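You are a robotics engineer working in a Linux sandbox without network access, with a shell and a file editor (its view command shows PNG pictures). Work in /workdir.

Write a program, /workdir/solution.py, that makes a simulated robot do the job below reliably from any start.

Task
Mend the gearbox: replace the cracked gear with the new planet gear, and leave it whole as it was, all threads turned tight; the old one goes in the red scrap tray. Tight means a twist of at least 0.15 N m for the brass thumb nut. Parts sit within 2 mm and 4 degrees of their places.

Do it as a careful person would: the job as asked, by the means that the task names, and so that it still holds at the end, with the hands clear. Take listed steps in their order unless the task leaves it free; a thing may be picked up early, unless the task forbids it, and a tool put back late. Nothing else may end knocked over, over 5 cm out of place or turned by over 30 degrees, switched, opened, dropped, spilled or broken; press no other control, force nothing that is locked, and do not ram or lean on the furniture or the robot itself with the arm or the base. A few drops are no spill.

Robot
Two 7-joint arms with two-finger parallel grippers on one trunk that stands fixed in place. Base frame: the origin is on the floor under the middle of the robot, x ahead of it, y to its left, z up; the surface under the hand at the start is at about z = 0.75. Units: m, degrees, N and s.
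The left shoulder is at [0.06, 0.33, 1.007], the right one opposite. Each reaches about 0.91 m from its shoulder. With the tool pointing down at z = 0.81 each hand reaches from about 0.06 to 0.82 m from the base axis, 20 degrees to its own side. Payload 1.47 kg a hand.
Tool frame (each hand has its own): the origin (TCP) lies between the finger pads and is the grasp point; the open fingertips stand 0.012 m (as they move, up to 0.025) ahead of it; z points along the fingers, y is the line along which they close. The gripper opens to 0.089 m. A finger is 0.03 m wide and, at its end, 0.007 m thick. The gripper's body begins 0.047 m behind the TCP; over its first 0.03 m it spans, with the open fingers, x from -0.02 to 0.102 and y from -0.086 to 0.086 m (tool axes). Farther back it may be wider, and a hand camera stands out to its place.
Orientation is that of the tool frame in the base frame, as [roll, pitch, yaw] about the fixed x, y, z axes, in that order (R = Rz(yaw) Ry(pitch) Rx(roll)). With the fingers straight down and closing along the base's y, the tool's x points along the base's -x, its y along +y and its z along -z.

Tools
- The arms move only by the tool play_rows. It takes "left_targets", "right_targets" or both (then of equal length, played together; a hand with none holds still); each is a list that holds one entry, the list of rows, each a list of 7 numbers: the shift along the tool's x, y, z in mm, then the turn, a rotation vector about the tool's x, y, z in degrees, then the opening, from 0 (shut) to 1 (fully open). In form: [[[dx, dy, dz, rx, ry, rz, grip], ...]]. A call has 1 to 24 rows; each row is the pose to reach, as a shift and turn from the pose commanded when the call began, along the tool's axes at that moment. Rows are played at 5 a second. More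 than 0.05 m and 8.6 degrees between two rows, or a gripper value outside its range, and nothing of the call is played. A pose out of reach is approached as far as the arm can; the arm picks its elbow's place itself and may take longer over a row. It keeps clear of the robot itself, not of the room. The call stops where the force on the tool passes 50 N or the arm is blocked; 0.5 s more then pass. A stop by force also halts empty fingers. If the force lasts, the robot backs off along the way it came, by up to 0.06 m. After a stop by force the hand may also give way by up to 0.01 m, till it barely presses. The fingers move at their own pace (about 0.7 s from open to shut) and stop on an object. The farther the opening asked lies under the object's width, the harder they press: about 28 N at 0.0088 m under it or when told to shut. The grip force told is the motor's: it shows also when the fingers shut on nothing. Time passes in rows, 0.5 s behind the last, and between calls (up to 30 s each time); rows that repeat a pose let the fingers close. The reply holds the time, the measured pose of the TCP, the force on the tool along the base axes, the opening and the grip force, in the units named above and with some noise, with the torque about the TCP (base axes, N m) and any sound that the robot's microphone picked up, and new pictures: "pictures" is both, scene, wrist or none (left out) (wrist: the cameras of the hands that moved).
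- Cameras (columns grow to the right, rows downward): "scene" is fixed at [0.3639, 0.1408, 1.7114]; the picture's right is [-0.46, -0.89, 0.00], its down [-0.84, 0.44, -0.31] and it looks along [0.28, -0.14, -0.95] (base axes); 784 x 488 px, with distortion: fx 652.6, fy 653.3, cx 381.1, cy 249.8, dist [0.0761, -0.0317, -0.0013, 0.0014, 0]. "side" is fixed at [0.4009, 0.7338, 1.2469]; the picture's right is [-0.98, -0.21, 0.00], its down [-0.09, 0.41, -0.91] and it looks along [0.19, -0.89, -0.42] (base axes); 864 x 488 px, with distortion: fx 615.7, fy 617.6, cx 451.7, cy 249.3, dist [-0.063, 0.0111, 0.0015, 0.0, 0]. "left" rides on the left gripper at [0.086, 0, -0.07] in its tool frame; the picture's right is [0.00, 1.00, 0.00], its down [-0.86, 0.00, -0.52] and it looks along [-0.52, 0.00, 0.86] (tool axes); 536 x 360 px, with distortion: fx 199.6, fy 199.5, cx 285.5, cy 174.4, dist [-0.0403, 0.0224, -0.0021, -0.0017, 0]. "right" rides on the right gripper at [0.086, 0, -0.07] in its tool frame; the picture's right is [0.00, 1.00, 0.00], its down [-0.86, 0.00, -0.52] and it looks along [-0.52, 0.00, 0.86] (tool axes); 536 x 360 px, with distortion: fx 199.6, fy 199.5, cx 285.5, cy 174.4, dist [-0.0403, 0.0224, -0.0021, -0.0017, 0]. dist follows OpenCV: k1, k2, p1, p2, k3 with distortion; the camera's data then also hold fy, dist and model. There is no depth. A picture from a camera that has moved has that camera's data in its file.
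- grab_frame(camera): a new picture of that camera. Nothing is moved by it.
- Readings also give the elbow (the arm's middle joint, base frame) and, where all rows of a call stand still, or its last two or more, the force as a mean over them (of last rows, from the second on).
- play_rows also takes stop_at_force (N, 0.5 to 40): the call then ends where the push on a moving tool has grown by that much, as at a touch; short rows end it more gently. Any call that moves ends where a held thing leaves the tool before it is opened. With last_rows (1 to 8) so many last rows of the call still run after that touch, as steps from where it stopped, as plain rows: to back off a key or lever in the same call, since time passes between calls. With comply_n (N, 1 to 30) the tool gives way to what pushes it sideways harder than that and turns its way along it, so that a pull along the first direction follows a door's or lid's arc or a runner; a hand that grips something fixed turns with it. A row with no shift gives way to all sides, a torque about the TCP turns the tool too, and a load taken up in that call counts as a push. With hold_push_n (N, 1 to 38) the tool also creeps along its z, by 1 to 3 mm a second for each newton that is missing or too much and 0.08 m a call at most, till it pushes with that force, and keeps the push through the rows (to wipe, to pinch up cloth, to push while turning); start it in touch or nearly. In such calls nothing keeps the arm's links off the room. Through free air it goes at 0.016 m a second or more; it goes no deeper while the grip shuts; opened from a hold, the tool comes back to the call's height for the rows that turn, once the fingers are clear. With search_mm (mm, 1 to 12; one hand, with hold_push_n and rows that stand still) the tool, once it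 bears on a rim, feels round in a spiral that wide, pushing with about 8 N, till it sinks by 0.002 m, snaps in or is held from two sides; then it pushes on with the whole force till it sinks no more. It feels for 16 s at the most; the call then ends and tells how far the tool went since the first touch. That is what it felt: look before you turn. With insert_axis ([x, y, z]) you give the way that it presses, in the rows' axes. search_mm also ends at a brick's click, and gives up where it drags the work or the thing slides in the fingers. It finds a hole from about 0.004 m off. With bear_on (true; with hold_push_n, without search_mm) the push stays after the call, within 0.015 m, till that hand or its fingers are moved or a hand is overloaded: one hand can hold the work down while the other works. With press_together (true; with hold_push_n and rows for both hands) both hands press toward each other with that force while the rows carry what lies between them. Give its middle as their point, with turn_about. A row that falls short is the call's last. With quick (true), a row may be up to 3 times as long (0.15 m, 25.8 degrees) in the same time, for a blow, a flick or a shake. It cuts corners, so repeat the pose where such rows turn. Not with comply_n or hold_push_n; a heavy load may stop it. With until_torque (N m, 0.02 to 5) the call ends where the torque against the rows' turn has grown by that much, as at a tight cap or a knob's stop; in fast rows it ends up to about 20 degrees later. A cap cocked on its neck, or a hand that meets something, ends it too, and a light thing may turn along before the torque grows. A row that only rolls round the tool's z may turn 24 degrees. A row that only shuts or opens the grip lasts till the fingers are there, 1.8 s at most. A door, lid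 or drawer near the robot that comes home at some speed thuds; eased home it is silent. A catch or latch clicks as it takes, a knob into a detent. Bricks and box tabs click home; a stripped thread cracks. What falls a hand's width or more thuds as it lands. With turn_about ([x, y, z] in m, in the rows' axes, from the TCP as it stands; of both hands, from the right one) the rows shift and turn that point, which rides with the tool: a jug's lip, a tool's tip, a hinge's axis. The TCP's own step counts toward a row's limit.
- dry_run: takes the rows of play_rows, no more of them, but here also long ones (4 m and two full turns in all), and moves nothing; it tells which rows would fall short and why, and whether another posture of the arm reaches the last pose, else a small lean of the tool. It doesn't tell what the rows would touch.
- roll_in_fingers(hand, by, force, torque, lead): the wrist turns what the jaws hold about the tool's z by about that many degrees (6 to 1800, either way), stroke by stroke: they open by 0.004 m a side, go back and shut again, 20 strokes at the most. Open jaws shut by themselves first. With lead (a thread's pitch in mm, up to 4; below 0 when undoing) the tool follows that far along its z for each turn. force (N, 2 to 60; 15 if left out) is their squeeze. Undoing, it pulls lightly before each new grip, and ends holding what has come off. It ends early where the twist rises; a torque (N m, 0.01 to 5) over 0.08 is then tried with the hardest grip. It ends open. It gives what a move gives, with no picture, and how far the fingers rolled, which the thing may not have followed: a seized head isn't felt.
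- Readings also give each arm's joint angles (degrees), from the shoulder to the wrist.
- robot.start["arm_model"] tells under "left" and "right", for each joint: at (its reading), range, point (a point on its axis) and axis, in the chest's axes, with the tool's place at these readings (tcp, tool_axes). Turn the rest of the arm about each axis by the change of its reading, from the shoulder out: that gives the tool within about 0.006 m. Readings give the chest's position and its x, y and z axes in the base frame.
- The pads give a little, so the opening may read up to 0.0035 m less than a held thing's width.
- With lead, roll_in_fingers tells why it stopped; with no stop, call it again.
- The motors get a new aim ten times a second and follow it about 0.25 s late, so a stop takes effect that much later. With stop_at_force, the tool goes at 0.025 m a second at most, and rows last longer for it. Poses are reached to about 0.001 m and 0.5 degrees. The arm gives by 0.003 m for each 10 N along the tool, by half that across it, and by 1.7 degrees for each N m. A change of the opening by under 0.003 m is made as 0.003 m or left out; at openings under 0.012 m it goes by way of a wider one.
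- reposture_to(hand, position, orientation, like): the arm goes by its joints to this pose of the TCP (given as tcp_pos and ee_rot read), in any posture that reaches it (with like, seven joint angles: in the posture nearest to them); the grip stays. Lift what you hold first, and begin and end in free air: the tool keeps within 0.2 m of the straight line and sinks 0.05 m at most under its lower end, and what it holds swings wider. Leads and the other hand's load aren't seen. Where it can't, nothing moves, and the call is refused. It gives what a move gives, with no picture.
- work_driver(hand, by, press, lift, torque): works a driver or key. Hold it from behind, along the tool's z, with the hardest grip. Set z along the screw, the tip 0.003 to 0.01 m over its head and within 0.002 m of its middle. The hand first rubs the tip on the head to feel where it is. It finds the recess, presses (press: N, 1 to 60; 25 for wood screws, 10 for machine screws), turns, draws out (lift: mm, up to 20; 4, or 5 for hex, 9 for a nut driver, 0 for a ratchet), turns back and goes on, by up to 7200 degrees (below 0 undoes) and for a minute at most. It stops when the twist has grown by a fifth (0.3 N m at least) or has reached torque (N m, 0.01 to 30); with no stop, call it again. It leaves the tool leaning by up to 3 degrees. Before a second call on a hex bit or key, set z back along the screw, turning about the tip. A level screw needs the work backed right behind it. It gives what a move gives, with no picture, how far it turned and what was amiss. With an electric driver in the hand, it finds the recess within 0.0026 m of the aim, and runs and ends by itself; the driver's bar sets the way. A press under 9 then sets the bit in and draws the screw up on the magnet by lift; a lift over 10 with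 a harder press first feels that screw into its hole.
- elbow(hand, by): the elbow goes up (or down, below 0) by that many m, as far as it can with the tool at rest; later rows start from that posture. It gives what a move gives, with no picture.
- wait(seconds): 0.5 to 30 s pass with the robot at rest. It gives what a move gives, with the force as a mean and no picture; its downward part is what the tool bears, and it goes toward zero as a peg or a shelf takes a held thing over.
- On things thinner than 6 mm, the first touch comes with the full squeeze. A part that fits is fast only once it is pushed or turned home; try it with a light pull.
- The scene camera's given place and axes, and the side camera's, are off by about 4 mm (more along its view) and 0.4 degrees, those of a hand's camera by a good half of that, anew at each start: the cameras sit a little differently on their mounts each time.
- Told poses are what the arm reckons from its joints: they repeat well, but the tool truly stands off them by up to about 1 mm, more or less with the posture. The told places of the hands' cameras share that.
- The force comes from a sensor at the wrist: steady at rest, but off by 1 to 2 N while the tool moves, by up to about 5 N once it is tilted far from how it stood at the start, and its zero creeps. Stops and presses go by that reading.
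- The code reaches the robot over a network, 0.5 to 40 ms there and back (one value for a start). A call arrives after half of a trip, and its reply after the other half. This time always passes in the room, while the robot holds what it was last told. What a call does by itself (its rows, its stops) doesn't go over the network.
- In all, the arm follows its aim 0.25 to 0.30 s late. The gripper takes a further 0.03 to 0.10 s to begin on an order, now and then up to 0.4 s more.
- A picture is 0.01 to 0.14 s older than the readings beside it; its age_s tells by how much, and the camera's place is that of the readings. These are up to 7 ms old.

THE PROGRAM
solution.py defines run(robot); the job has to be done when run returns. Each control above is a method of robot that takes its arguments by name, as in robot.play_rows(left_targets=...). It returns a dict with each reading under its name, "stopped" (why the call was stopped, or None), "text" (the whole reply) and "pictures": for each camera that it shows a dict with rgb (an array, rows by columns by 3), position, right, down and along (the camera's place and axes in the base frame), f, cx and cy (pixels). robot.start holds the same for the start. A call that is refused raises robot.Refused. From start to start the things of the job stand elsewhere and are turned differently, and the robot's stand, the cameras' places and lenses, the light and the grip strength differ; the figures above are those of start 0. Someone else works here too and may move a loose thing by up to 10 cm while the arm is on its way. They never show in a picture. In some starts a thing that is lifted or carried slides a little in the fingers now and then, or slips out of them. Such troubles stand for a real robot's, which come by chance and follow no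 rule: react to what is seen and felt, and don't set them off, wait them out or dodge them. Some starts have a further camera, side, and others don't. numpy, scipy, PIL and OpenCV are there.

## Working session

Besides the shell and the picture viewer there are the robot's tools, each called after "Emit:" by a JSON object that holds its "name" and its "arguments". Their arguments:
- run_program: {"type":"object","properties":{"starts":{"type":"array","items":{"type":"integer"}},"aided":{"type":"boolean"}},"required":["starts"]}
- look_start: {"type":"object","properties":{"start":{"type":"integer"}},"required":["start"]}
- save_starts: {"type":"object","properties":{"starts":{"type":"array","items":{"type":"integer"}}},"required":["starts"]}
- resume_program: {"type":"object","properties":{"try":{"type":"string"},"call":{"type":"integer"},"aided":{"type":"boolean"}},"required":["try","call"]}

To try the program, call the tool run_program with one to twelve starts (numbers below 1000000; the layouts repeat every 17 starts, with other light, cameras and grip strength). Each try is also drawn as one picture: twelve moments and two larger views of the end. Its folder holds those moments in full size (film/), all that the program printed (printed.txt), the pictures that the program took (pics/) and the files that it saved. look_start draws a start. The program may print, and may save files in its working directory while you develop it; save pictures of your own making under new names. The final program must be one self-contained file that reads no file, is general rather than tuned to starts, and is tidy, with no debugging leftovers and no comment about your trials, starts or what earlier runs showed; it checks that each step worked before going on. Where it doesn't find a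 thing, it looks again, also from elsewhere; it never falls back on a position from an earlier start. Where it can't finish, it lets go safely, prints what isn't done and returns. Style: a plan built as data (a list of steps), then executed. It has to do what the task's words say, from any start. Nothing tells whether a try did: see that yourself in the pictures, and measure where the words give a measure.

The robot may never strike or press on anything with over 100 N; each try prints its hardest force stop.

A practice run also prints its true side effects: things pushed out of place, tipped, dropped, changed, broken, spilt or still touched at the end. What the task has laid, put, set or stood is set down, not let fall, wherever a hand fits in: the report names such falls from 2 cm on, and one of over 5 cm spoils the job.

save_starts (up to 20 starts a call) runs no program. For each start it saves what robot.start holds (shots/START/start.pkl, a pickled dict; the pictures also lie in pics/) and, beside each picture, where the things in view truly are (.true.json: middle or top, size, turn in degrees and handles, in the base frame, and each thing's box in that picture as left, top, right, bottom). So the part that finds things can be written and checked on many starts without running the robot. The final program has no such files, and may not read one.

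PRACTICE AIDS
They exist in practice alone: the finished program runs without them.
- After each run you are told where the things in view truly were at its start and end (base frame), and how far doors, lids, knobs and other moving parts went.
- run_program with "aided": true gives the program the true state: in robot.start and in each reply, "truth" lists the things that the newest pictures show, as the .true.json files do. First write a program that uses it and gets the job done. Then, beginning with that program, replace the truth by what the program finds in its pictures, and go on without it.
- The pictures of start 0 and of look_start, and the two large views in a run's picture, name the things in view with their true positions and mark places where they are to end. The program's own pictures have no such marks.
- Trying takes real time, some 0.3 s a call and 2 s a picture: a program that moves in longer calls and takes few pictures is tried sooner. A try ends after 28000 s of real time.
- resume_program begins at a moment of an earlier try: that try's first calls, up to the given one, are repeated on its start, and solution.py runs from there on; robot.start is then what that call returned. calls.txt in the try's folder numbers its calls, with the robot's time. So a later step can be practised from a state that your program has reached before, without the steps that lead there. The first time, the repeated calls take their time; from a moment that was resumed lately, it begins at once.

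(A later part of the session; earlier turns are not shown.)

```bash
cd /workdir && cat src/40_arm.py
```

```text
# ---------------------------------------------------------------- one arm

class Halt(Exception):
    """The job cannot go on."""


class Trapped(Halt):
    """A fallen part cannot be got at while the cover is on."""


    """A step went wrong in a way that another attempt may mend."""


@lru_cache(maxsize=4096)
def pointing_down(yaw, lean=0.0):
    """Tool axes with the fingers down and the camera behind them, looking along `yaw`; `lean` tips them ahead."""
    return Rotation.from_euler("xyz", [180, lean, 180 + yaw], degrees=True)


def hand_gaps(points, tip, yaw, lean, opening):
    """How far each point is from the hand, which is taken as a few boxes that reach upward without end."""
    x, y, z = pointing_down(yaw, lean).inv().apply(points - tip).T
    jaw = opening * Arm.STROKE / 2
    boxes = [(-0.015, 0.015, jaw + 0.008, 0.0), (-0.015, 0.015, jaw + 0.018, 0.017), (-0.018, 0.018, jaw + 0.035, 0.04),
             (-0.02, 0.02, jaw + 0.05, 0.058), (-0.065, 0.07, 0.045, 0.1), (0.068, 0.105, 0.018, 0.072)]
    return np.min([np.linalg.norm([np.maximum(back - x, x - front).clip(0), (abs(y) - side).clip(0), (z + low).clip(0)], axis=0)
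                   for back, front, side, low in boxes], axis=0)


class Arm:
    """Moves are given for the point between the fingertips, with the hand's yaw and lean."""
    STROKE, TIP = 0.0888, 0.025
    LINKS, WRIST_OFFSET, WRIST_HEIGHT = 0.649, 0.076, 0.272

    def __init__(self, robot, name, readings):
        self.robot, self.name, self.readings = robot, name, readings
        self.side = 1 if name == "left" else -1
        self.shoulder = np.array([0.06, 0.33 * self.side, 1.007])
        self.mount = np.zeros(6)
        self.opening, self.parked, self.cramped = 1.0, False, False
        self.leans = (0, 15)                            # how far the hand may lean back and ahead
        self.held, self.span = None, 0.0                # the part in the hand, and the fingers' width on it
        self.offset, self.shape = np.zeros(3), None     # its place and its surface, from the fingertips
        self.lag, self.upright = 0.0, 0.0               # its turn from the yaw, and the lean at which it is upright
        self.aim = (self.read("tcp_pos"), self.axes)    # the commanded pose, from which rows are counted

    # what it reads

    def read(self, what):
        return np.array(self.readings[f"{self.name}_{what}"], float)

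    @property
    def axes(self):
        return Rotation.from_euler("xyz", self.read("ee_rot"), degrees=True)

    @property
    def tip(self):
        return self.read("tcp_pos") + self.axes.apply([0, 0, self.TIP])

    @property
    def lean(self):
        return float(self.read("ee_rot")[1])

    @property
    def yaw(self):
        """The hand's yaw, counted on through the wrist's whole range."""
        rough = self.yaw_at(self.tip, self.read("joint angles")[6] + 180)
        return float(rough + wrap(self.read("ee_rot")[2] - 180 - rough))

    @property
    def width(self):
        return float(self.read("gripper_width"))

    @property
    def lowest(self):
        """Height of the fingers' lowest edge; they draw back a little as they open or shut."""
        drawn_back = np.interp(self.width, [0, 0.013, 0.023, 0.036, 0.053, 0.089], [0.7, 0, 0, 0.6, 2.8, 12.8]) / 1000
        return self.tip[2] + drawn_back - 0.015 * abs(np.sin(np.radians(self.lean)))

    # where it can go

    def yaw_at(self, point, swing):
        """The yaw at which the wrist is rolled `swing` degrees into its range of a little under one turn."""
        return heading(point - self.shoulder) + self.side * swing

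    def swing(self, point, yaw):
        return (self.side * (yaw - heading(point - self.shoulder))) % 360

    def spans(self, point, yaw, lean, spare):
        """Whether the arm is long enough for a pose, with so much to spare."""
        along = pointing_down(yaw, lean).apply([0, 0, 1])
        wrist = point - self.WRIST_HEIGHT * along - self.shoulder
        return np.hypot(wrist @ along, np.linalg.norm(np.cross(wrist, along)) - self.WRIST_OFFSET) < self.LINKS - spare

    def reaches(self, point, yaw, lean=0.0):
        margin = 12 + max(-1.2 * (lean + 10), 0.5 * (lean - 15), 0)
        wrist = point - self.WRIST_HEIGHT * pointing_down(yaw, lean).apply(UP)
        return self.spans(point, yaw, lean, 0.004) and margin <= self.swing(point, yaw) <= 360 - margin and wrist[0] > 0.26

    def within_reach(self, point, yaw, lean=0.0, spare=0.004):
        """The point itself, or the nearest one toward the shoulder for which the arm is long enough."""
        nearer = (point - d * unit(heading(point - self.shoulder)) for d in np.arange(0, 0.5, 0.002))
        return next((p for p in nearer if self.spans(p, yaw, lean, spare)), point)

    # moving

    def play(self, rows, **options):
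        """Play rows, and return the reply. Raises Again if the part in the hand is lost on the way."""
        reply = self.robot.play_rows(**{f"{self.name}_targets": [[[*map(float, row), self.opening] for row in rows]]}, **options)
        self.readings.update(reply)
        self.parked = False
        place, axes = self.aim
        self.aim = (place + axes.apply(np.array(rows[-1][:3]) / 1000), axes * Rotation.from_rotvec(rows[-1][3:], degrees=True))
        short = "out of reach" in reply["text"]
        self.cramped |= short or abs(self.lean) > 17
        if short or reply["stopped"] or "hold_push_n" in options or np.linalg.norm(self.read("tcp_pos") - self.aim[0]) > 0.005:
            self.follow(1.0)
        elif np.linalg.norm(self.read("force")) < 1.5:
            self.follow(0.15)
        if self.held and self.width < min(0.006, self.span / 2):
            part, self.held = self.held, None
            if not part.fitted:
                part.place, part.astray = self.grasp()[0], True
            raise Again(f"{part.name} slipped out of the fingers")
        return reply

    def follow(self, share):
        """Draw the reckoning of the commanded pose toward the measured one."""
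        place, axes = self.aim
        self.aim = (place + share * (self.read("tcp_pos") - place), axes * (axes.inv() * self.axes) ** share)

    def move(self, point, yaw=None, lean=None, step=0.03, **options):
        """Go straight to a pose, as far as the arm's length allows. Returns why the move was stopped, or None."""
        yaw = self.yaw if yaw is None else self.yaw_at(point, self.swing(point, yaw))
        first = np.array([*self.tip, self.yaw, self.lean])
        last = np.array([*point, yaw, self.lean if lean is None else lean])
        count = int(max(np.linalg.norm((last - first)[:3]) / step, np.linalg.norm((last - first)[3:]) / 7.5)) + 1
        for leg in np.array_split(np.linspace(first, last, count + 1)[1:], (count - 1) // 24 + 1):
            tcp, back, rows = self.aim[0], self.aim[1].inv(), []
            for pose in leg:
                axes, tip = pointing_down(*pose[3:]), self.within_reach(pose[:3], *pose[3:], spare=0.001)
                shift = back.apply(tip - axes.apply([0, 0, self.TIP]) - tcp)
                rows.append([*1000 * shift, *(back * axes).as_rotvec(degrees=True)])
            stopped = self.play(rows, **options)["stopped"]
            if stopped or np.linalg.norm(self.tip - tip) > 0.01:
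                return stopped or "it fell short"
        return None

    def spin(self, by, rise=0.0, step=24.0, **options):
        """Roll about the fingers' axis, anticlockwise as seen from above."""
        count = int(np.ceil(abs(by) / step))
        return self.play([[0, 0, -1000 * rise * f, 0, 0, -by * f] for f in np.arange(1, count + 1) / count], **options)["stopped"]

    def travel(self, point, yaw, lean=0.0):
        """Go through free air to a pose above the work: up first, about level, and with long rolls made near the robot."""
        if self.tip[2] < point[2] - 0.003:
            self.rise(point[2])
        if abs(self.lean) > 17:
            self.move(self.tip, lean=0)
        if abs(lean) > 17:
            self.travel(point, yaw)
        point = self.within_reach(point, yaw, lean)
        roll = self.yaw_at(point, self.swing(point, yaw)) - self.yaw
        spare = np.sign(roll) * (abs(roll) - 45) if abs(roll) > 60 and max(abs(lean), abs(self.lean)) < 2 else 0
        late = spare if point[0] < self.tip[0] else 0
        if spare and not late:
            self.spin(spare)
        stopped = self.move(point, yaw - late, lean)
        if late and not stopped:
            stopped = self.spin(late) or self.move(point, yaw, lean)
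        if stopped:
            raise Again(f"the {self.name} hand did not get where it was sent")

    def rise(self, height, **options):
        """Go straight up out of the work, then in toward the shoulder if the arm is too short for more."""
        tip, yaw, lean = self.tip, self.yaw, self.lean
        top = self.within_reach(at(tip, height), yaw, lean)
        if apart(top, tip) > 0 and height > tip[2] + 0.03:
            self.move(tip + UP * 0.025, **options)
        return self.move(top, **options)

    def lower(self, point, yaw, lean=0.0):
        """Come down to a pose, ready to stop at anything in the way."""
        for stage in ([point + UP * 0.02] if apart(point, self.tip) > 0.004 and self.tip[2] > point[2] + 0.03 else []) + [point]:
            if self.move(stage, yaw, lean, step=0.01, stop_at_force=6):
                raise Again(f"something was in the way of the {self.name} hand")

    def touch(self, point, yaw, lean=0.0, force=2.5):
        """Feel down toward a pose; tells whether something was met."""
        return bool(self.move(point, yaw, lean, step=0.001, stop_at_force=force))

    def grip(self, opening):
        self.opening = opening
        self.play([np.zeros(6)])

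    def look(self):
        """A picture from the hand's camera, once the arm is at rest."""
        reply = self.play([np.zeros(6)] * 2, pictures="wrist")
        return View(reply["pictures"][self.name], self.mount)

    def glance(self):
        """A picture without waiting, good for what the hand holds."""
        return View(self.robot.grab_frame(camera=self.name)["pictures"][self.name], self.mount)

    def tuck_elbow(self):
        """Swing the elbow in toward the trunk, away from whatever stands beside the robot."""
        self.readings.update(self.robot.reposture_to(
            hand=self.name, position=self.read("tcp_pos").tolist(), orientation=self.read("ee_rot").tolist(),
            like=[-15.0, -20.0, 30.0, 115.0, 10.0, 80.0, -160.0]))
        self.follow(1.0)
        self.cramped = False

    def park(self):
        """Stand by, high up in front of the shoulder."""
        if not self.parked:
            spot = self.shoulder + [0.32, -0.04 * self.side, 0.11]
            if self.tip[2] < BENCH_Z + 0.2:
                self.rise(BENCH_Z + 0.22)
            if abs(self.lean) > 2:
                self.move(self.tip, lean=0)
            if self.swing(self.tip, self.yaw) > 90:
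                self.spin(self.yaw_at(self.tip, 45) - self.yaw)
            self.move(spot, self.yaw_at(spot, 35), 0)
            self.parked = True

    # the part in the hand

    def seize(self, part, least=None, most=None):
        """Shut the fingers on a part, and check by their width that it is between them."""
        opening = self.opening
        self.grip(0.0)
        if not (least or part.width - 0.004) < self.width < (most or part.width + 0.002):
            self.grip(max(opening, part.opening))
            raise Again(f"the fingers did not get hold of {part.name}")
        self.held, self.span, self.shape = part, self.width, self.axes.inv().apply(part.points() - self.tip)
        self.note_grasp(part.place, part.turn, part.tipped(self.yaw))

    def note_grasp(self, place, turn, tipped=0.0):
        self.offset, self.lag, self.upright = self.axes.inv().apply(place - self.tip), turn - self.yaw, self.lean + tipped

    def grasp(self):
        """Place and turn of the part in the hand."""
        return self.tip + self.axes.apply(self.offset), self.yaw + self.lag

    def tip_for(self, place, yaw, lean=0.0):
        """Where the fingertips are when the part in the hand is at `place`."""
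        return place - pointing_down(yaw, lean).apply(self.offset)

    def tip_over(self, spot, yaw, lean):
        """Where the fingertips are when they, or the part in the hand, come down on a spot."""
        shape = pointing_down(yaw, lean).apply(self.shape)
        return spot - at(shape.mean(0), min(shape[:, 2].min(), -0.015 * abs(np.sin(np.radians(lean)))))

    def release(self):
        part, self.held = self.held, None
        part.place, part.turn = self.grasp()
        self.grip(max(part.opening, (self.span + 0.01) / self.STROKE))
```

```bash
cd /workdir && cat src/50_bench.py
```

```text
# ---------------------------------------------------------------- the bench and what stands on it

Grip = namedtuple("Grip", "cost arm tip yaw lean")
LEANS = (0, 5, 10, 15)


class Workshop:
    """Both arms and all that is known about the gearbox, the loose parts and the room around them."""
    MAP_HALF, MAP_STEP = 0.32, 0.002

    def __init__(self, robot):
        self.robot = robot
        readings = dict(robot.start)
        self.arms = [Arm(robot, name, readings) for name in ("left", "right")]
        self.main = self.arms[0]
        self.centre = None          # on the bench, under the middle of the gearbox
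        self.turn = self.ears = 0.0
        self.gap = None             # number of the pin whose gear is cracked
        self.nuts = [Nut(f"the {which} nut", BRASS) for which in ("first", "second", "third")]
        self.cover, self.tray = Cover("the cover", BLUE), Tray("the scrap tray", RED)
        self.new_gear, self.old_gear = Gear("the new gear", ORANGE), Gear("the cracked gear", PALE)
        self.parts = [*self.nuts, self.cover, self.tray, self.new_gear, self.old_gear]
        self.grid = self.bare = self.clutter = None
        self.kept = {}              # bench places set aside for parts

    def stud(self, number, height):
        return studs_of(self.centre + UP * height, self.turn)[number]

    @property
    def ceiling(self):
        """Height at which the fingertips, and what they hold, pass over everything."""
        return self.centre[2] + NUT_TOP + 0.02

    def use(self, arm):
        for other in self.arms:
            if other is not arm:
                other.park()
        return arm

    def fixed_view(self):
        return View(self.robot.grab_frame(camera="scene")["pictures"]["scene"])

    # room for the hand

    def bodies(self, but, step):
        """The paint and the surface points of the gearbox's pieces, and of all parts but one."""
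        pins = [(STUD_CIRCLE, self.turn + 120 * k) for k in range(3)]
        planets = [pin for k, pin in enumerate(pins) if k != self.gap]
        pieces = {
            None: [Drum(MOTOR_RADIUS, 0, PLATE_LOW), Drum(PLATE_RADIUS, PLATE_LOW, PLATE_TOP),
                   *[Drum(r, PLATE_TOP, top, 0, *pin) for pin in pins for r, top in ((PIN_RADIUS, PIN_TOP), (STUD_RADIUS, STUD_TOP))]],
            GREEN: [Drum(RING_RADIUS, PLATE_TOP, RING_TOP, RING_WALL), Drum(RING_WALL, PLATE_TOP, PLATE_TOP + TEETH_HEIGHT, RING_TEETH),
                    *[Drum(EAR_RADIUS, PLATE_TOP, RING_TOP, 0, EAR_CIRCLE, self.ears + side) for side in (0, 180)]],
            BRASS: [Drum(SUN_RADIUS, PLATE_TOP, PLATE_TOP + TEETH_HEIGHT), Drum(SUN_HUB, PLATE_TOP, RING_TOP)],
            ORANGE: [Drum(d.radius, PLATE_TOP + d.low, PLATE_TOP + d.high, 0, *pin) for pin in planets for d in Gear.drums],
        }
        return ([(paint, self.centre + surface(tuple(drums), step)) for paint, drums in pieces.items()]
                + [(p.paint, p.points(step)) for p in self.parts if p.place is not None and p is not but])

    def obstacles(self, but=None, step=0.004):
        return np.vstack([points for _, points in self.bodies(but, step)])

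    def hidden(self, eye, points):
        """Which points the gearbox hides from a camera at `eye`."""
        behind = False
        for height in np.linspace(PLATE_TOP - 0.008, COVER_TOP, 4):
            share = (eye[2] - self.centre[2] - height) / (eye[2] - points[..., 2:])
            behind |= np.linalg.norm((eye + share * (points - eye) - self.centre)[..., :2], axis=-1) < PLATE_RADIUS + 0.004
        return behind

    def pose_cost(self, arm, tip, yaw, lean, opening, obstacles, wanted=0.012):
        """How awkward a pose down among the parts is; infinite if the hand cannot take it."""
        if not (arm.reaches(tip, yaw, lean) and arm.reaches(tip + UP * 0.025, yaw, lean)):
            return np.inf
        gap = hand_gaps(obstacles, tip, yaw, lean, opening).min()
        if gap <= wanted / 12:
            return np.inf
        near = self.grid[::4, ::4][self.clutter[::4, ::4]]
        near = near[np.linalg.norm((near - tip)[:, :2], axis=1) < 0.14 + abs(lean) / 250]
        heights = (0.03, 0.1, 0.2) if abs(lean) > 17 else (0.1,)
        crowded = sum((hand_gaps(near + UP * z, tip, yaw, lean, opening) < 0.01).sum() for z in heights)
        return 2000 * max(wanted - gap, 0) + 0.5 * crowded

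    def best_grip(self, arm, part, lean):
        """The cheapest way for this arm to get down to a part with this lean, or None."""
        obstacles, grips = self.obstacles(but=part), []
        for yaw, tip, cost in part.grips():
            cost += lean + self.pose_cost(arm, tip + UP * part.ledge, yaw, lean, part.opening, obstacles)
            cost += abs(arm.swing(tip, yaw) - (arm.swing(arm.tip, arm.yaw) if arm.held else part.swing)) / 50
            cost += 4 * self.hidden(at(tip - 0.066 * unit(yaw), self.ceiling + 0.095), tip - 0.02 * unit(yaw))
            grips.append(Grip(cost, arm, tip, yaw, lean))
        return min((grip for grip in grips if grip.cost < np.inf), key=lambda grip: grip.cost, default=None)

    def any_grip(self, part):
        """A level grip of the main hand if there is one, else the cheapest of all, or None."""
        others = (self.best_grip(arm, part, lean) for arm in self.arms for lean in LEANS)
        return self.best_grip(self.main, part, 0) or min(filter(None, others), key=lambda grip: grip.cost, default=None)

    def free_spot(self, part, near, suits):
        """A bare place for the part, close to `near`, of which `suits` approves; None if there is none."""
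        room = cv2.distanceTransform(self.bare.astype(np.uint8), cv2.DIST_L2, 5) * self.MAP_STEP
        spots = self.grid[::5, ::5][room[::5, ::5] > part.radius + 0.006]
        others = [(p.place, p.radius) for p in self.parts if p is not part and p.place is not None and not p.fitted]
        others += [(place, p.radius) for p, place in self.kept.items() if p is not part] + [(self.centre, PLATE_RADIUS + 0.015)]
        for margin in (0.03, 0.015):
            for spot in sorted(spots, key=lambda s: apart(s, near)):
                if all(apart(spot, place) > radius + part.radius + margin for place, radius in others) and suits(spot):
                    return spot
        return None

    def easy(self, arm, part, spot):
        """Whether the arm has room to spare for taking the part up from that spot."""
        yaw = arm.yaw_at(spot, 30)
        tip = spot + UP * part.ledge + part.grip_circle * unit(yaw)
        return (arm.reaches(at(tip + 0.02 * unit(yaw), self.ceiling), yaw)
                and self.pose_cost(arm, tip, yaw, 0, part.opening, self.obstacles(but=part)) < 1)

    def put_cost(self, arm, spot, yaw, obstacles):
        """How awkward it is to put the part in the hand down; one that cannot be righted at once needs room for more turns."""
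        leans = [arm.upright] if arm is not self.main or arm.leans[0] <= arm.upright <= arm.leans[1] else arm.leans
        opening = max(arm.held.opening, (arm.span + 0.01) / arm.STROKE)
        return sum(self.pose_cost(arm, arm.tip_over(spot, yaw, lean), yaw, lean, opening, obstacles) for lean in np.clip(leans, *arm.leans))

    # looking

    def overviews(self, arm):
        """Pictures of the bench from high up, from one side of the gearbox after another."""
        for ahead, across in [(0.03, 0.0), (-0.1, -0.11), (-0.22, 0.0), (-0.1, 0.11), (0.03, 0.16), (0.0, -0.2)]:
            under = self.centre + [ahead, across * arm.side, 0.22]
            yaw = arm.yaw_at(under, 30)
            self.use(arm).opening = 1.0
            arm.travel(under + 0.086 * unit(yaw), yaw)
            yield arm.look()

    def map_bench(self, views):
        """Find the bare bench: the wide patches without edges that reach the robot's side of the gearbox."""
        seen = self.bare = False
        for view in views:
            plan = view.plan(self.centre, self.MAP_HALF, self.MAP_STEP)
            clear = plan.seen & view.clear(plan.points) & ~self.hidden(view.place, plan.points)
            light = np.log(cv2.GaussianBlur(plan.rgb, (0, 0), 1.0) + 15)
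            smooth = clear & (cv2.morphologyEx(light, cv2.MORPH_GRADIENT, np.ones((3, 3))).max(-1) < 0.11)
            _, labels, stats, _ = cv2.connectedComponentsWithStats(smooth.astype(np.uint8), connectivity=4)
            wide = (stats[:, cv2.CC_STAT_AREA] > 0.008 / self.MAP_STEP ** 2) & (stats[:, cv2.CC_STAT_LEFT] < 0.6 * len(labels))
            self.grid, self.bare, seen = plan.points, self.bare | (smooth & wide[labels]), seen | clear
        self.clutter = cv2.morphologyEx((seen & ~self.bare).astype(np.uint8), cv2.MORPH_OPEN, np.ones((9, 9))) > 0

    def beyond(self, place, radius):
        """The part of the bench's map outside a circle."""
        return np.linalg.norm((self.grid - place)[..., :2], axis=-1) > radius

    def before_clutter(self, eye, points):
        """Which points a camera at `eye` sees against things that are no part of the job."""
        share = (eye[2] - self.centre[2]) / (eye[2] - points[..., 2:]).clip(0.001)
        cells = ((eye + share * (points - eye) - self.grid[0, 0]) / self.MAP_STEP).clip(0, len(self.grid) - 1).astype(int)
        return self.clutter[cells[..., 1], cells[..., 0]]

    def hints(self, part, view):
        """Places on the bench where a picture may show the part, other than those of its like."""
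        taken = [p.place for p in self.parts if type(p) is type(part) and p is not part and p.place is not None]
        return [hint for hint in part.hints(view, self.centre, 0.35)
                if np.linalg.norm((self.grid[self.bare] - hint)[:, :2], axis=1).min() < 0.06
                and not self.hidden(view.place, hint + UP * part.height) and all(apart(hint, p) > 0.015 for p in taken)]

    def hover(self, grip):
        """Hold the hand's camera over a grip, and take a picture."""
        arm = self.use(grip.arm)
        arm.travel(at(grip.tip + 0.02 * unit(grip.yaw), self.ceiling), grip.yaw, grip.lean)
        return arm.look()

    def look_closely(self, part, guess):
        """Measure a part near a guess, with the hand that would take it. Returns the picture and whether it was there."""
        known, part.place = part.place, at(guess, self.centre[2])
        nearest = min(self.arms, key=lambda arm: apart(arm.shoulder, guess))
        grip = self.any_grip(part) or Grip(0, nearest, part.place, nearest.yaw_at(guess, 30), 0)
        grip.arm.opening = max(part.opening, 0.4)
        view = self.hover(grip)
        found = part.measure(view, part.place, 0.018)
        part.place, part.turn = found or (known, part.turn)
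        return view, found is not None

    def locate(self, part):
        """Find a loose part afresh: where it was last, else wherever a wider picture hints at it. Returns a close picture."""
        last, tried = part.place, []
        first, found = self.look_closely(part, last)
        if found:
            return first

        def pictures():
            yield first
            yield from islice(self.overviews(self.main), 6 if part is self.tray else 2)

        for view in pictures():
            for hint in sorted(self.hints(part, view), key=lambda h: apart(h, last)):
                if apart(hint, last) < 0.14 and all(apart(hint, other) > 0.015 for other in tried):
                    tried.append(hint)
                    close, found = self.look_closely(part, hint)
                    if found:
                        return close
        part.astray = part is not self.tray
        raise Again(f"{part.name} is not where it was")

    # handling parts on the bench

    def passing_height(self, arm):
        """Height of the fingertips at which the part in the hand just clears the gearbox."""
        hanging = max(np.linalg.norm(arm.shape[:, ::2], axis=1).max(), 0.015) if arm.held.astray else max(arm.offset[2], 0.004)
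        return self.obstacles(but=arm.held)[:, 2].max() + 0.005 + hanging

    def take(self, part, grip):
        """Take a part off the bench: feel for what lies beside the grip, and shut the fingers just above that."""
        _, arm, tip, yaw, lean = grip
        ledge = tip + UP * (part.ledge + 0.015 * np.sin(np.radians(lean)))
        self.use(arm).opening = part.opening
        arm.travel(at(ledge, self.ceiling), yaw, lean)
        arm.lower(ledge + UP * 0.005, yaw, lean)
        if arm.touch(ledge - UP * 0.006, yaw, lean):
            part.place = at(part.place, arm.lowest - part.ledge)
            ledge = at(ledge, arm.tip[2])
        arm.move(ledge + UP * part.clearance, yaw, lean)
        arm.seize(part)

    def set_down(self, arm, spot):
        """Put the part in the hand down, as upright as can be, with a yaw that leaves the hand room and needs little roll."""
        part, lean = arm.held, np.clip(arm.upright, *arm.leans)
        obstacles, swing = self.obstacles(but=part), arm.swing(arm.tip, arm.yaw)
        costs = {yaw: self.put_cost(arm, spot, yaw, obstacles) for yaw in range(0, 360, 5)}
        yaw = min(costs, key=lambda yaw: costs[yaw] + abs(arm.swing(spot, yaw) - swing) / 30)
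        if costs[yaw] == np.inf:
            raise Again(f"the {arm.name} hand has no room to put {part.name} down")
        tip = arm.tip_over(spot, yaw, lean)
        arm.travel(at(tip, self.passing_height(arm)), yaw, lean)
        if costs[yaw] < 8 and not part.astray:
            arm.move(tip + UP * 0.03, yaw, lean)
        try:
            arm.lower(tip + UP * (0.025 if part.astray else 0.008), yaw, lean)
        except Again:
            part.astray, self.bare = True, self.bare & self.beyond(spot, 0.02)
            raise
        if not arm.touch(tip - UP * 0.008, yaw, lean):
            raise Again(f"{part.name} met nothing to stand on")
        arm.release()
        arm.rise(self.ceiling)

    def put_aside(self, arm, takers=()):
        """Put the part in the hand on a free place nearby, from which the main arm and `takers` can take it."""
        part, obstacles = arm.held, self.obstacles(but=arm.held)

        def suits(spot):
            yaws = (arm.yaw_at(spot, swing) for swing in (30, 180, 135, 225, 90, 270))
            return (all(self.easy(taker, part, spot) for taker in (self.main, *takers))
                    and any(self.put_cost(arm, spot, yaw, obstacles) < 3 for yaw in yaws))

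        way_out = self.centre + 0.08 * unit(heading(arm.tip - self.centre)) + [-0.05, 0, 0]
        spot = self.free_spot(part, self.kept.get(part, way_out), suits)
        if spot is None:
            raise Halt(f"there is no room to put {part.name} down")
        self.set_down(arm, spot)

    def fetch(self, part):
        """Get a loose part into the main hand, held level; what lies too far off is first brought nearer."""
        if part.astray:
            raise (Trapped if self.cover.fitted else Halt)(f"no hand can get at {part.name}")
        for _ in range(3):
            self.locate(part)
            grip = self.any_grip(part)
            if grip is None:
                part.astray = True
                break
            self.take(part, grip)
            if grip.arm is self.main and grip.lean == 0:
                return
            self.put_aside(grip.arm)
        raise Again(f"{part.name} is hard to get at")
```

```bash
cd /workdir && cat src/55_stray.py src/56_retrieve.py
```

```text
# ---------------------------------------------------------------- finding a part that has fallen

def morph(image, operation, radius):
    return cv2.morphologyEx(image, operation, cv2.getStructuringElement(cv2.MORPH_ELLIPSE, (2 * int(radius) + 1,) * 2))


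def votes_for(paint, view, rgb, size):
    """How each pixel speaks for (up to 1) or against (down to -1) a part of that paint, with a radius of `size` pixels."""
    hue, saturation, value = cv2.split(cv2.cvtColor(rgb / 255, cv2.COLOR_RGB2HSV))
    if paint == PALE:
        grey = rgb.mean(-1) * (saturation < 0.3) + 1
        ground = cv2.blur(morph(grey, cv2.MORPH_OPEN, 1.3 * size), (int(size),) * 2).clip(view.bench_grey)
        return morph(np.where(grey > 1, (6 * np.log(grey / ground) - 1).clip(-0.4, 1), -1), cv2.MORPH_CLOSE, 0.2 * size)
    tint = saturation * (3 - 2 * abs(wrap(hue - paint[0])) / paint[1]).clip(0, 1) * (value > 0.06)
    ground = cv2.medianBlur((255 * tint.clip(0, 1)).astype(np.uint8), 2 * int(2.5 * size) + 1) / 255
    votes = (8 * ((tint - ground) / (0.7 - ground).clip(0.2) - 0.25)).clip(-1, 1)
    if paint == BLUE:
        return votes
    glare = ((np.sort(rgb, -1)[..., 1] - 190) / 30).clip(0, 1) * (cv2.blur(rgb.min(-1), (int(5 * size),) * 2) < 170)
    halo = (6 * cv2.GaussianBlur(1.0 * (rgb.min(-1) > 235), (0, 0), 0.4 * size)).clip(0, 1)
    return glare + (1 - glare) * votes * (1 - halo)


class Sight:
    """What one picture says about a part near `centre`, on a grid of cells square to the line of sight."""

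    def __init__(self, shop, view, centre, half, cell, part, bodies, fine=3):
        along = centre - view.place
        right = np.cross(view.axes[:, 1], along)
        self.axes = np.array([v / np.linalg.norm(v) for v in (right, np.cross(along, right), along)]).T
        self.eye, self.scale, self.size = view.place, np.linalg.norm(along) / cell, 2 * int(half / cell)
        ticks = ((np.arange(self.size * fine) + 0.5) / fine - self.size / 2) * cell
        points = centre + np.stack(np.meshgrid(ticks, ticks), -1) @ self.axes[:, :2].T
        rgb, seen = view.sample(points)

        def in_cells(image):
            image = cv2.resize((image * seen * view.clear(points)).astype(np.float32), (self.size,) * 2, interpolation=cv2.INTER_AREA)
            return np.pad(image[1:-1, 1:-1], 1).ravel()

        bore = part.bore / cell * fine
        darker = morph(cv2.GaussianBlur(brightness(rgb), (0, 0), 0.4 * bore), cv2.MORPH_BLACKHAT, 1.7 * bore)
        self.spots = in_cells(np.tanh(2 * darker) - 0.4)
        votes = votes_for(part.paint, view, rgb, part.radius / cell * fine)
        self.votes = in_cells(np.minimum(votes, ~shop.before_clutter(view.place, points)))
        self.depth = np.full(self.size ** 2, np.inf)
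        for paint, body in bodies:
            cells, _, depth = self.cells(body)
            np.minimum.at(self.depth, cells, depth)
            if paint in (part.paint, PALE):
                self.votes[cells] = self.votes[cells].clip(max=0)

    def cells(self, points):
        """The cell in which each point lies, whether no known body hides it, and its depth."""
        x, y, depth = np.moveaxis((points - self.eye) @ self.axes, -1, 0)
        column, row = ((v / depth * self.scale + self.size / 2).clip(0, self.size - 1).astype(int) for v in (x, y))
        cells = row * self.size + column
        return cells, depth < self.depth[cells] + 0.002, depth

    def blobs(self, points, radius):
        """How much the picture has a patch of the part's paint, of a radius in cells, at each point."""
        paint = self.votes.clip(0).reshape(self.size, self.size)
        cells, visible, _ = self.cells(points)
        return (cv2.GaussianBlur(paint, (0, 0), 0.5 * radius) - cv2.GaussianBlur(paint, (0, 0), 1.5 * radius)).ravel()[cells] * visible

    def outlines(self, clouds):
        """For each cloud of points, the sum of the votes of the cells in which it would show."""
        cells, visible, _ = self.cells(clouds)
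        covered = np.zeros((len(clouds), self.size ** 2), np.float32)
        np.put_along_axis(covered, cells * visible, 1, axis=1)
        return covered @ self.votes

    def bores(self, mouths):
        """For each pair of ends of a bore, how well a dark spot shows at the one that faces the camera."""
        cells, visible, depth = self.cells(mouths)
        facing = (depth[:, ::-1] - depth) / np.linalg.norm(mouths[0, 0] - mouths[0, 1])
        return (self.spots[cells] * visible * (2 * facing - 0.4).clip(0, 1)).sum(1)


def likely_places(shop, part, views, near):
    """Where, on the bench round `near` or on the gearbox, the pictures agree on a patch of the part's paint."""
    cell, ticks = 0.0025, np.arange(-0.25, 0.25, 0.004)
    points = shop.centre + np.stack(np.meshgrid(ticks, ticks, np.arange(0.008, 0.105, 0.008)), -1).reshape(-1, 3)
    on_gearbox = points[np.linalg.norm((points - shop.centre)[:, :2], axis=1) < PLATE_RADIUS + 0.7 * part.radius]
    on_bench = points[points[:, 2] < shop.centre[2] + part.radius + 0.006] + at(near - shop.centre, 0)
    points, bodies = np.vstack([on_gearbox, on_bench]), shop.bodies(part, 0.0012)
    score = sum(Sight(shop, view, at(near, shop.centre[2]), 0.3, cell, part, bodies, fine=1).blobs(points, part.radius / cell) for view in views)
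    for _ in range(4):
        best = points[np.argmax(score)]
        score[np.linalg.norm(points - best, axis=1) < 1.5 * part.radius] = -np.inf
        yield best


def fit_pose(shop, part, views, guess):
    """The resting pose near `guess` that best fits the pictures: how well it does, the part's place, and its rotation."""
    bulk, cell, half = part.drums[0], 0.0009 + 0.04 * part.radius, 1.4 * part.radius + 0.015
    middle, size = UP * (bulk.low + bulk.high) / 2, 2 * int(half / cell)
    shape, mouths = surface(part.drums, cell) - middle, np.outer([0, part.height], UP) - middle
    face, bodies = surface((bulk._replace(low=0, high=0),), cell), shop.bodies(part, 0.75 * cell)
    sights = [Sight(shop, view, guess, half, cell, part, bodies) for view in views]
    area = np.pi * (bulk.radius ** 2 - bulk.inner ** 2) / cell ** 2

    def voxels(points):
        return tuple(np.moveaxis(((points - guess) / cell + size / 2).clip(0, size - 1).astype(int), -1, 0))

    solid, around = np.zeros((size,) * 3, bool), np.vstack([points for _, points in bodies])
    if part.seat is not None:
        around = around[(np.linalg.norm((around - part.seat)[:, :2], axis=1) > part.radius) | (around[:, 2] < part.seat[2] - 0.001)]
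    solid[voxels(around)] = True
    solid = np.pad(solid[1:-1, 1:-1, 1:-1], 1)

    def merit(poses, weight=1.0):
        """A pose is a place, a rotation vector, and a number for how much blur thickens the outline.

        What faces upward is lit best, and of a pale part little else shows.
        """
        places, axes = poses[:, None, :3], Rotation.from_rotvec(poses[:, 3:6]).as_matrix().transpose(0, 2, 1)
        growth = 1 + cell * (0.7 * np.tanh(poses[:, 6:, None]) - 0.4) / [bulk.radius, bulk.radius, (bulk.high - bulk.low) / 2]
        clouds, thick = places + shape @ axes, places + (shape * growth) @ axes + UP * 0.0012
        seen = np.mean([sight.outlines(thick) / area + 0.4 * sight.bores(places + mouths @ axes) for sight in sights], 0)
        if part.paint == PALE:
            upward = axes[:, 2, 2]
            top = places + (face * growth + np.sign(upward)[:, None, None] * (UP * bulk.high - middle)) @ axes
            seen += 0.35 * abs(upward) * np.mean([sight.outlines(top) / area for sight in sights], 0)
        low = clouds[..., 2].min(1)
        sunk, raised = (shop.centre[2] - 0.001 - low).clip(0), (low - guess[2] + part.height / 2) / part.radius
        return seen - 100 * sunk - 0.11 * weight * raised - 3 * solid[voxels(0.9 * clouds + 0.1 * places)].mean(1)

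    random = np.random.default_rng(0)
    poses = np.hstack([np.tile(guess, (48, 1)), Rotation.from_quat(random.normal(size=(48, 4))).as_rotvec(), np.zeros((48, 1))])
    scores, steps = merit(poses), np.repeat([0.003 + 0.05 * part.radius, 0.45, 1.5], [3, 3, 1])
    for count, spread in enumerate(np.geomspace(1, 0.05, 48)):
        kept = np.argsort(-scores)[:48 >> count // 12]
        tries = np.tile(poses[kept], (192 // len(kept), 1)) + spread * steps * random.normal(size=(192, 7))
        poses, scores = np.vstack([poses[kept], tries]), np.concatenate([scores[kept], merit(tries)])
        best = scores.reshape(-1, len(kept)).argmax(0) * len(kept) + np.arange(len(kept))
        poses, scores = poses[best], scores[best]
    pose = poses[np.argmax(scores)]
    rotation = Rotation.from_rotvec(pose[3:6])
    return merit(pose[None], weight=0)[0], pose[:3] - rotation.apply(middle), rotation


def survey(shop, point):
    """Pictures of a place from four sides."""
    arm, views = shop.use(shop.main), []
    arm.opening, point = 1.0, np.minimum(point, shop.centre + [0.1, 1, 1])
    for swing in sorted((30, 120, 210, 300), reverse=bool(arm.swing(arm.tip, arm.yaw) > 180)):
        yaw = arm.yaw_at(point, swing)
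        arm.travel(at(point - 0.035 * unit(yaw), shop.ceiling + 0.01), yaw)
        views.append(arm.look())
    return views


def find_stray(shop, part):
    """Look for a fallen part, first where it was lost, and learn how it lies."""
    for near in [part.place, *(shop.centre + np.array([[-0.12, 0, 0], [0, 0.15, 0], [0.05, -0.15, 0], [-0.25, 0, 0]]))]:
        views = survey(shop, near)
        fits = [fit_pose(shop, part, views, guess) for guess in likely_places(shop, part, views, near)]
        score, place, rotation = max(fits, key=lambda fit: fit[0])
        middle = place + rotation.apply(UP * part.height / 2)
        if score > 0.3:
            if apart(middle, near) > 0.02:
                views += survey(shop, middle)
            return part.lay(*fit_pose(shop, part, views, middle)[1:])
    raise Halt(f"{part.name} is nowhere to be seen")

# ---------------------------------------------------------------- picking it up again

Pinch = namedtuple("Pinch", "cost arm tip yaw lean width")


def pinches(shop, arm, part):
    """All ways for the pads to meet a piece of a fallen part, priced by the hold and by how far they can right it."""
    shifts = np.array([(x, 0, depth) for x in (0, -5, 5, -9, 9, -12, 12, -14, 14) for depth in (-2, 0, 2, 5, 8, 12)]) / 1000
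    for drum in part.handles():
        line = part.posed(drum.off * unit(drum.heading) + np.outer(np.linspace(drum.low, drum.high, 11), UP))
        for yaw in heading(part.axis) + np.arange(0, 360, 10):
            skew, tipped = abs(part.axis @ unit(yaw + 90)), part.tipped(yaw)
            width = 2 * drum.radius * np.sqrt(1 - skew ** 2) + skew * (drum.high - drum.low)
            for lean in range(arm.leans[0], arm.leans[1] + 1, 5) if skew < 0.75 else []:
                axes, put = pointing_down(yaw, lean).as_matrix(), np.clip(lean + tipped, *arm.leans)
                x, _, z = np.moveaxis((line - line[5]) @ axes - shifts[:, None], -1, 0)
                hold = ((abs(x) < 0.0147) & (z < -0.0005)).mean(1) * (drum.high - drum.low)
                corner = shifts[:, 2] * np.cos(np.radians(put)) + (0.015 + np.sign(put) * shifts[:, 0]) * abs(np.sin(np.radians(put)))
                left, tried = abs(lean + tipped - put), sum(np.sum(axes * other) > 2.9 for other in part.missed)
                cost = (0.1 / hold.clip(0.001) + 700 * abs(shifts[:, 0]) + 1500 * (corner - drum.radius).clip(0)
                        + 150 * skew ** 2 + 50 * drum.off + 0.1 * (abs(lean) + abs(put)) + 0.8 * left + 20 * (left > 92)
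                        + 25 * tried + 60 * (arm is not shop.main))
                tips = line[5] + shifts @ axes.T
                above = tips[:, 2] - 0.015 * abs(np.sin(np.radians(lean))) > shop.centre[2] + 0.001
                for k in np.flatnonzero(above & (hold > 0.003)):
                    yield Pinch(cost[k], arm, tips[k], yaw, lean, width)


def best_pinch(shop, part):
    """The best pinch for which the hand has room, with the width to which it opens; None if there is none."""
    own, best, least = part.points(0.002), None, np.inf
    obstacles, close = shop.obstacles(but=part), shop.obstacles(but=part, step=0.0015)
    close = close[np.linalg.norm(close - own.mean(0), axis=1) < part.radius + 0.03]
    for cost, arm, tip, yaw, lean, width in sorted((p for arm in shop.arms for p in pinches(shop, arm, part)), key=lambda p: p.cost):
        if cost > least:
            break
        pose, tight = (tip, yaw, lean), (width + 0.002) / arm.STROKE
        for every in (101, 11, 1):
            room = hand_gaps(close[::every], *pose, tight).min(initial=0.013)
            total = cost + 2000 * (0.013 - room) + 0.04 / (room + 0.001) if room else np.inf
            if total >= least:
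                break
        else:
            opening, back = tight + room / arm.STROKE, pointing_down(yaw, lean).apply(-UP)
            beside = own[(abs((own - tip) @ unit(yaw + 90)) > width / 2 + 0.003) | ((own - tip) @ back > 0.045)]
            if arm.reaches(*pose) and hand_gaps(beside, *pose, opening).min(initial=1) > 0.0015:
                way = [tip, *(tip + 0.04 * back + UP * height for height in (0, 0.025, 0.05))]
                costs = [shop.pose_cost(arm, point, yaw, lean, opening, obstacles, wanted=0) for point in way]
                if total + max(costs) < least:
                    best, least = Pinch(cost, arm, tip, yaw, lean, opening * arm.STROKE), total + max(costs)
    return best


def take_stray(shop, part, pinch):
    """Go in along the fingers, shut them, and draw the part out: upward from the gearbox, backward from the bench."""
    _, arm, tip, yaw, lean, width = pinch
    back = pointing_down(yaw, lean).apply(-UP)
    shop.use(arm).opening = width / arm.STROKE
    arm.travel(at(tip + 0.04 * back, shop.ceiling + 0.02), yaw, lean)
    arm.lower(tip + 0.04 * back, yaw, lean)
    arm.move(tip + 0.008 * back, yaw, lean, step=0.01, stop_at_force=4)
    if arm.touch(tip, yaw, lean, force=3):
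        arm.move(arm.tip + 0.001 * back, yaw, lean)
    arm.seize(part, 0.004, width - 0.001)
    if arm.move(arm.tip + 0.04 * (UP if tip[2] > shop.centre[2] + PLATE_TOP else back), yaw, lean, step=0.005, stop_at_force=12):
        arm.release()
        raise Again(f"{part.name} sticks")


def retrieve(shop, part):
    """See to a fallen part till it stands upright on the bench or is where it belongs; one out of reach stays astray."""
    for _ in range(6):
        find_stray(shop, part)
        in_tray = shop.tray.place is not None and shop.tray.inside(part.points().mean(0))
        if part.axis[2] > 0.94 and part.seat is not None and np.linalg.norm(part.place - part.seat) < 0.0035:
            return part.stand(part.seat, fitted=True)
        if in_tray and part is shop.old_gear:
            return part.stand(part.place)
        if part.axis[2] > 0.94 and part.place[2] < shop.centre[2] + 0.0035 and not in_tray and shop.any_grip(part):
            return part.stand(at(part.place, shop.centre[2]))
        pinch = best_pinch(shop, part)
        if pinch is None:
            return None
        part.missed.append(pointing_down(pinch.yaw, pinch.lean).as_matrix())
        take_stray(shop, part, pinch)
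        shop.put_aside(pinch.arm)
        part.missed.pop()
        clear_hands(shop)
    raise Halt(f"{part.name} does not stay upright")
```

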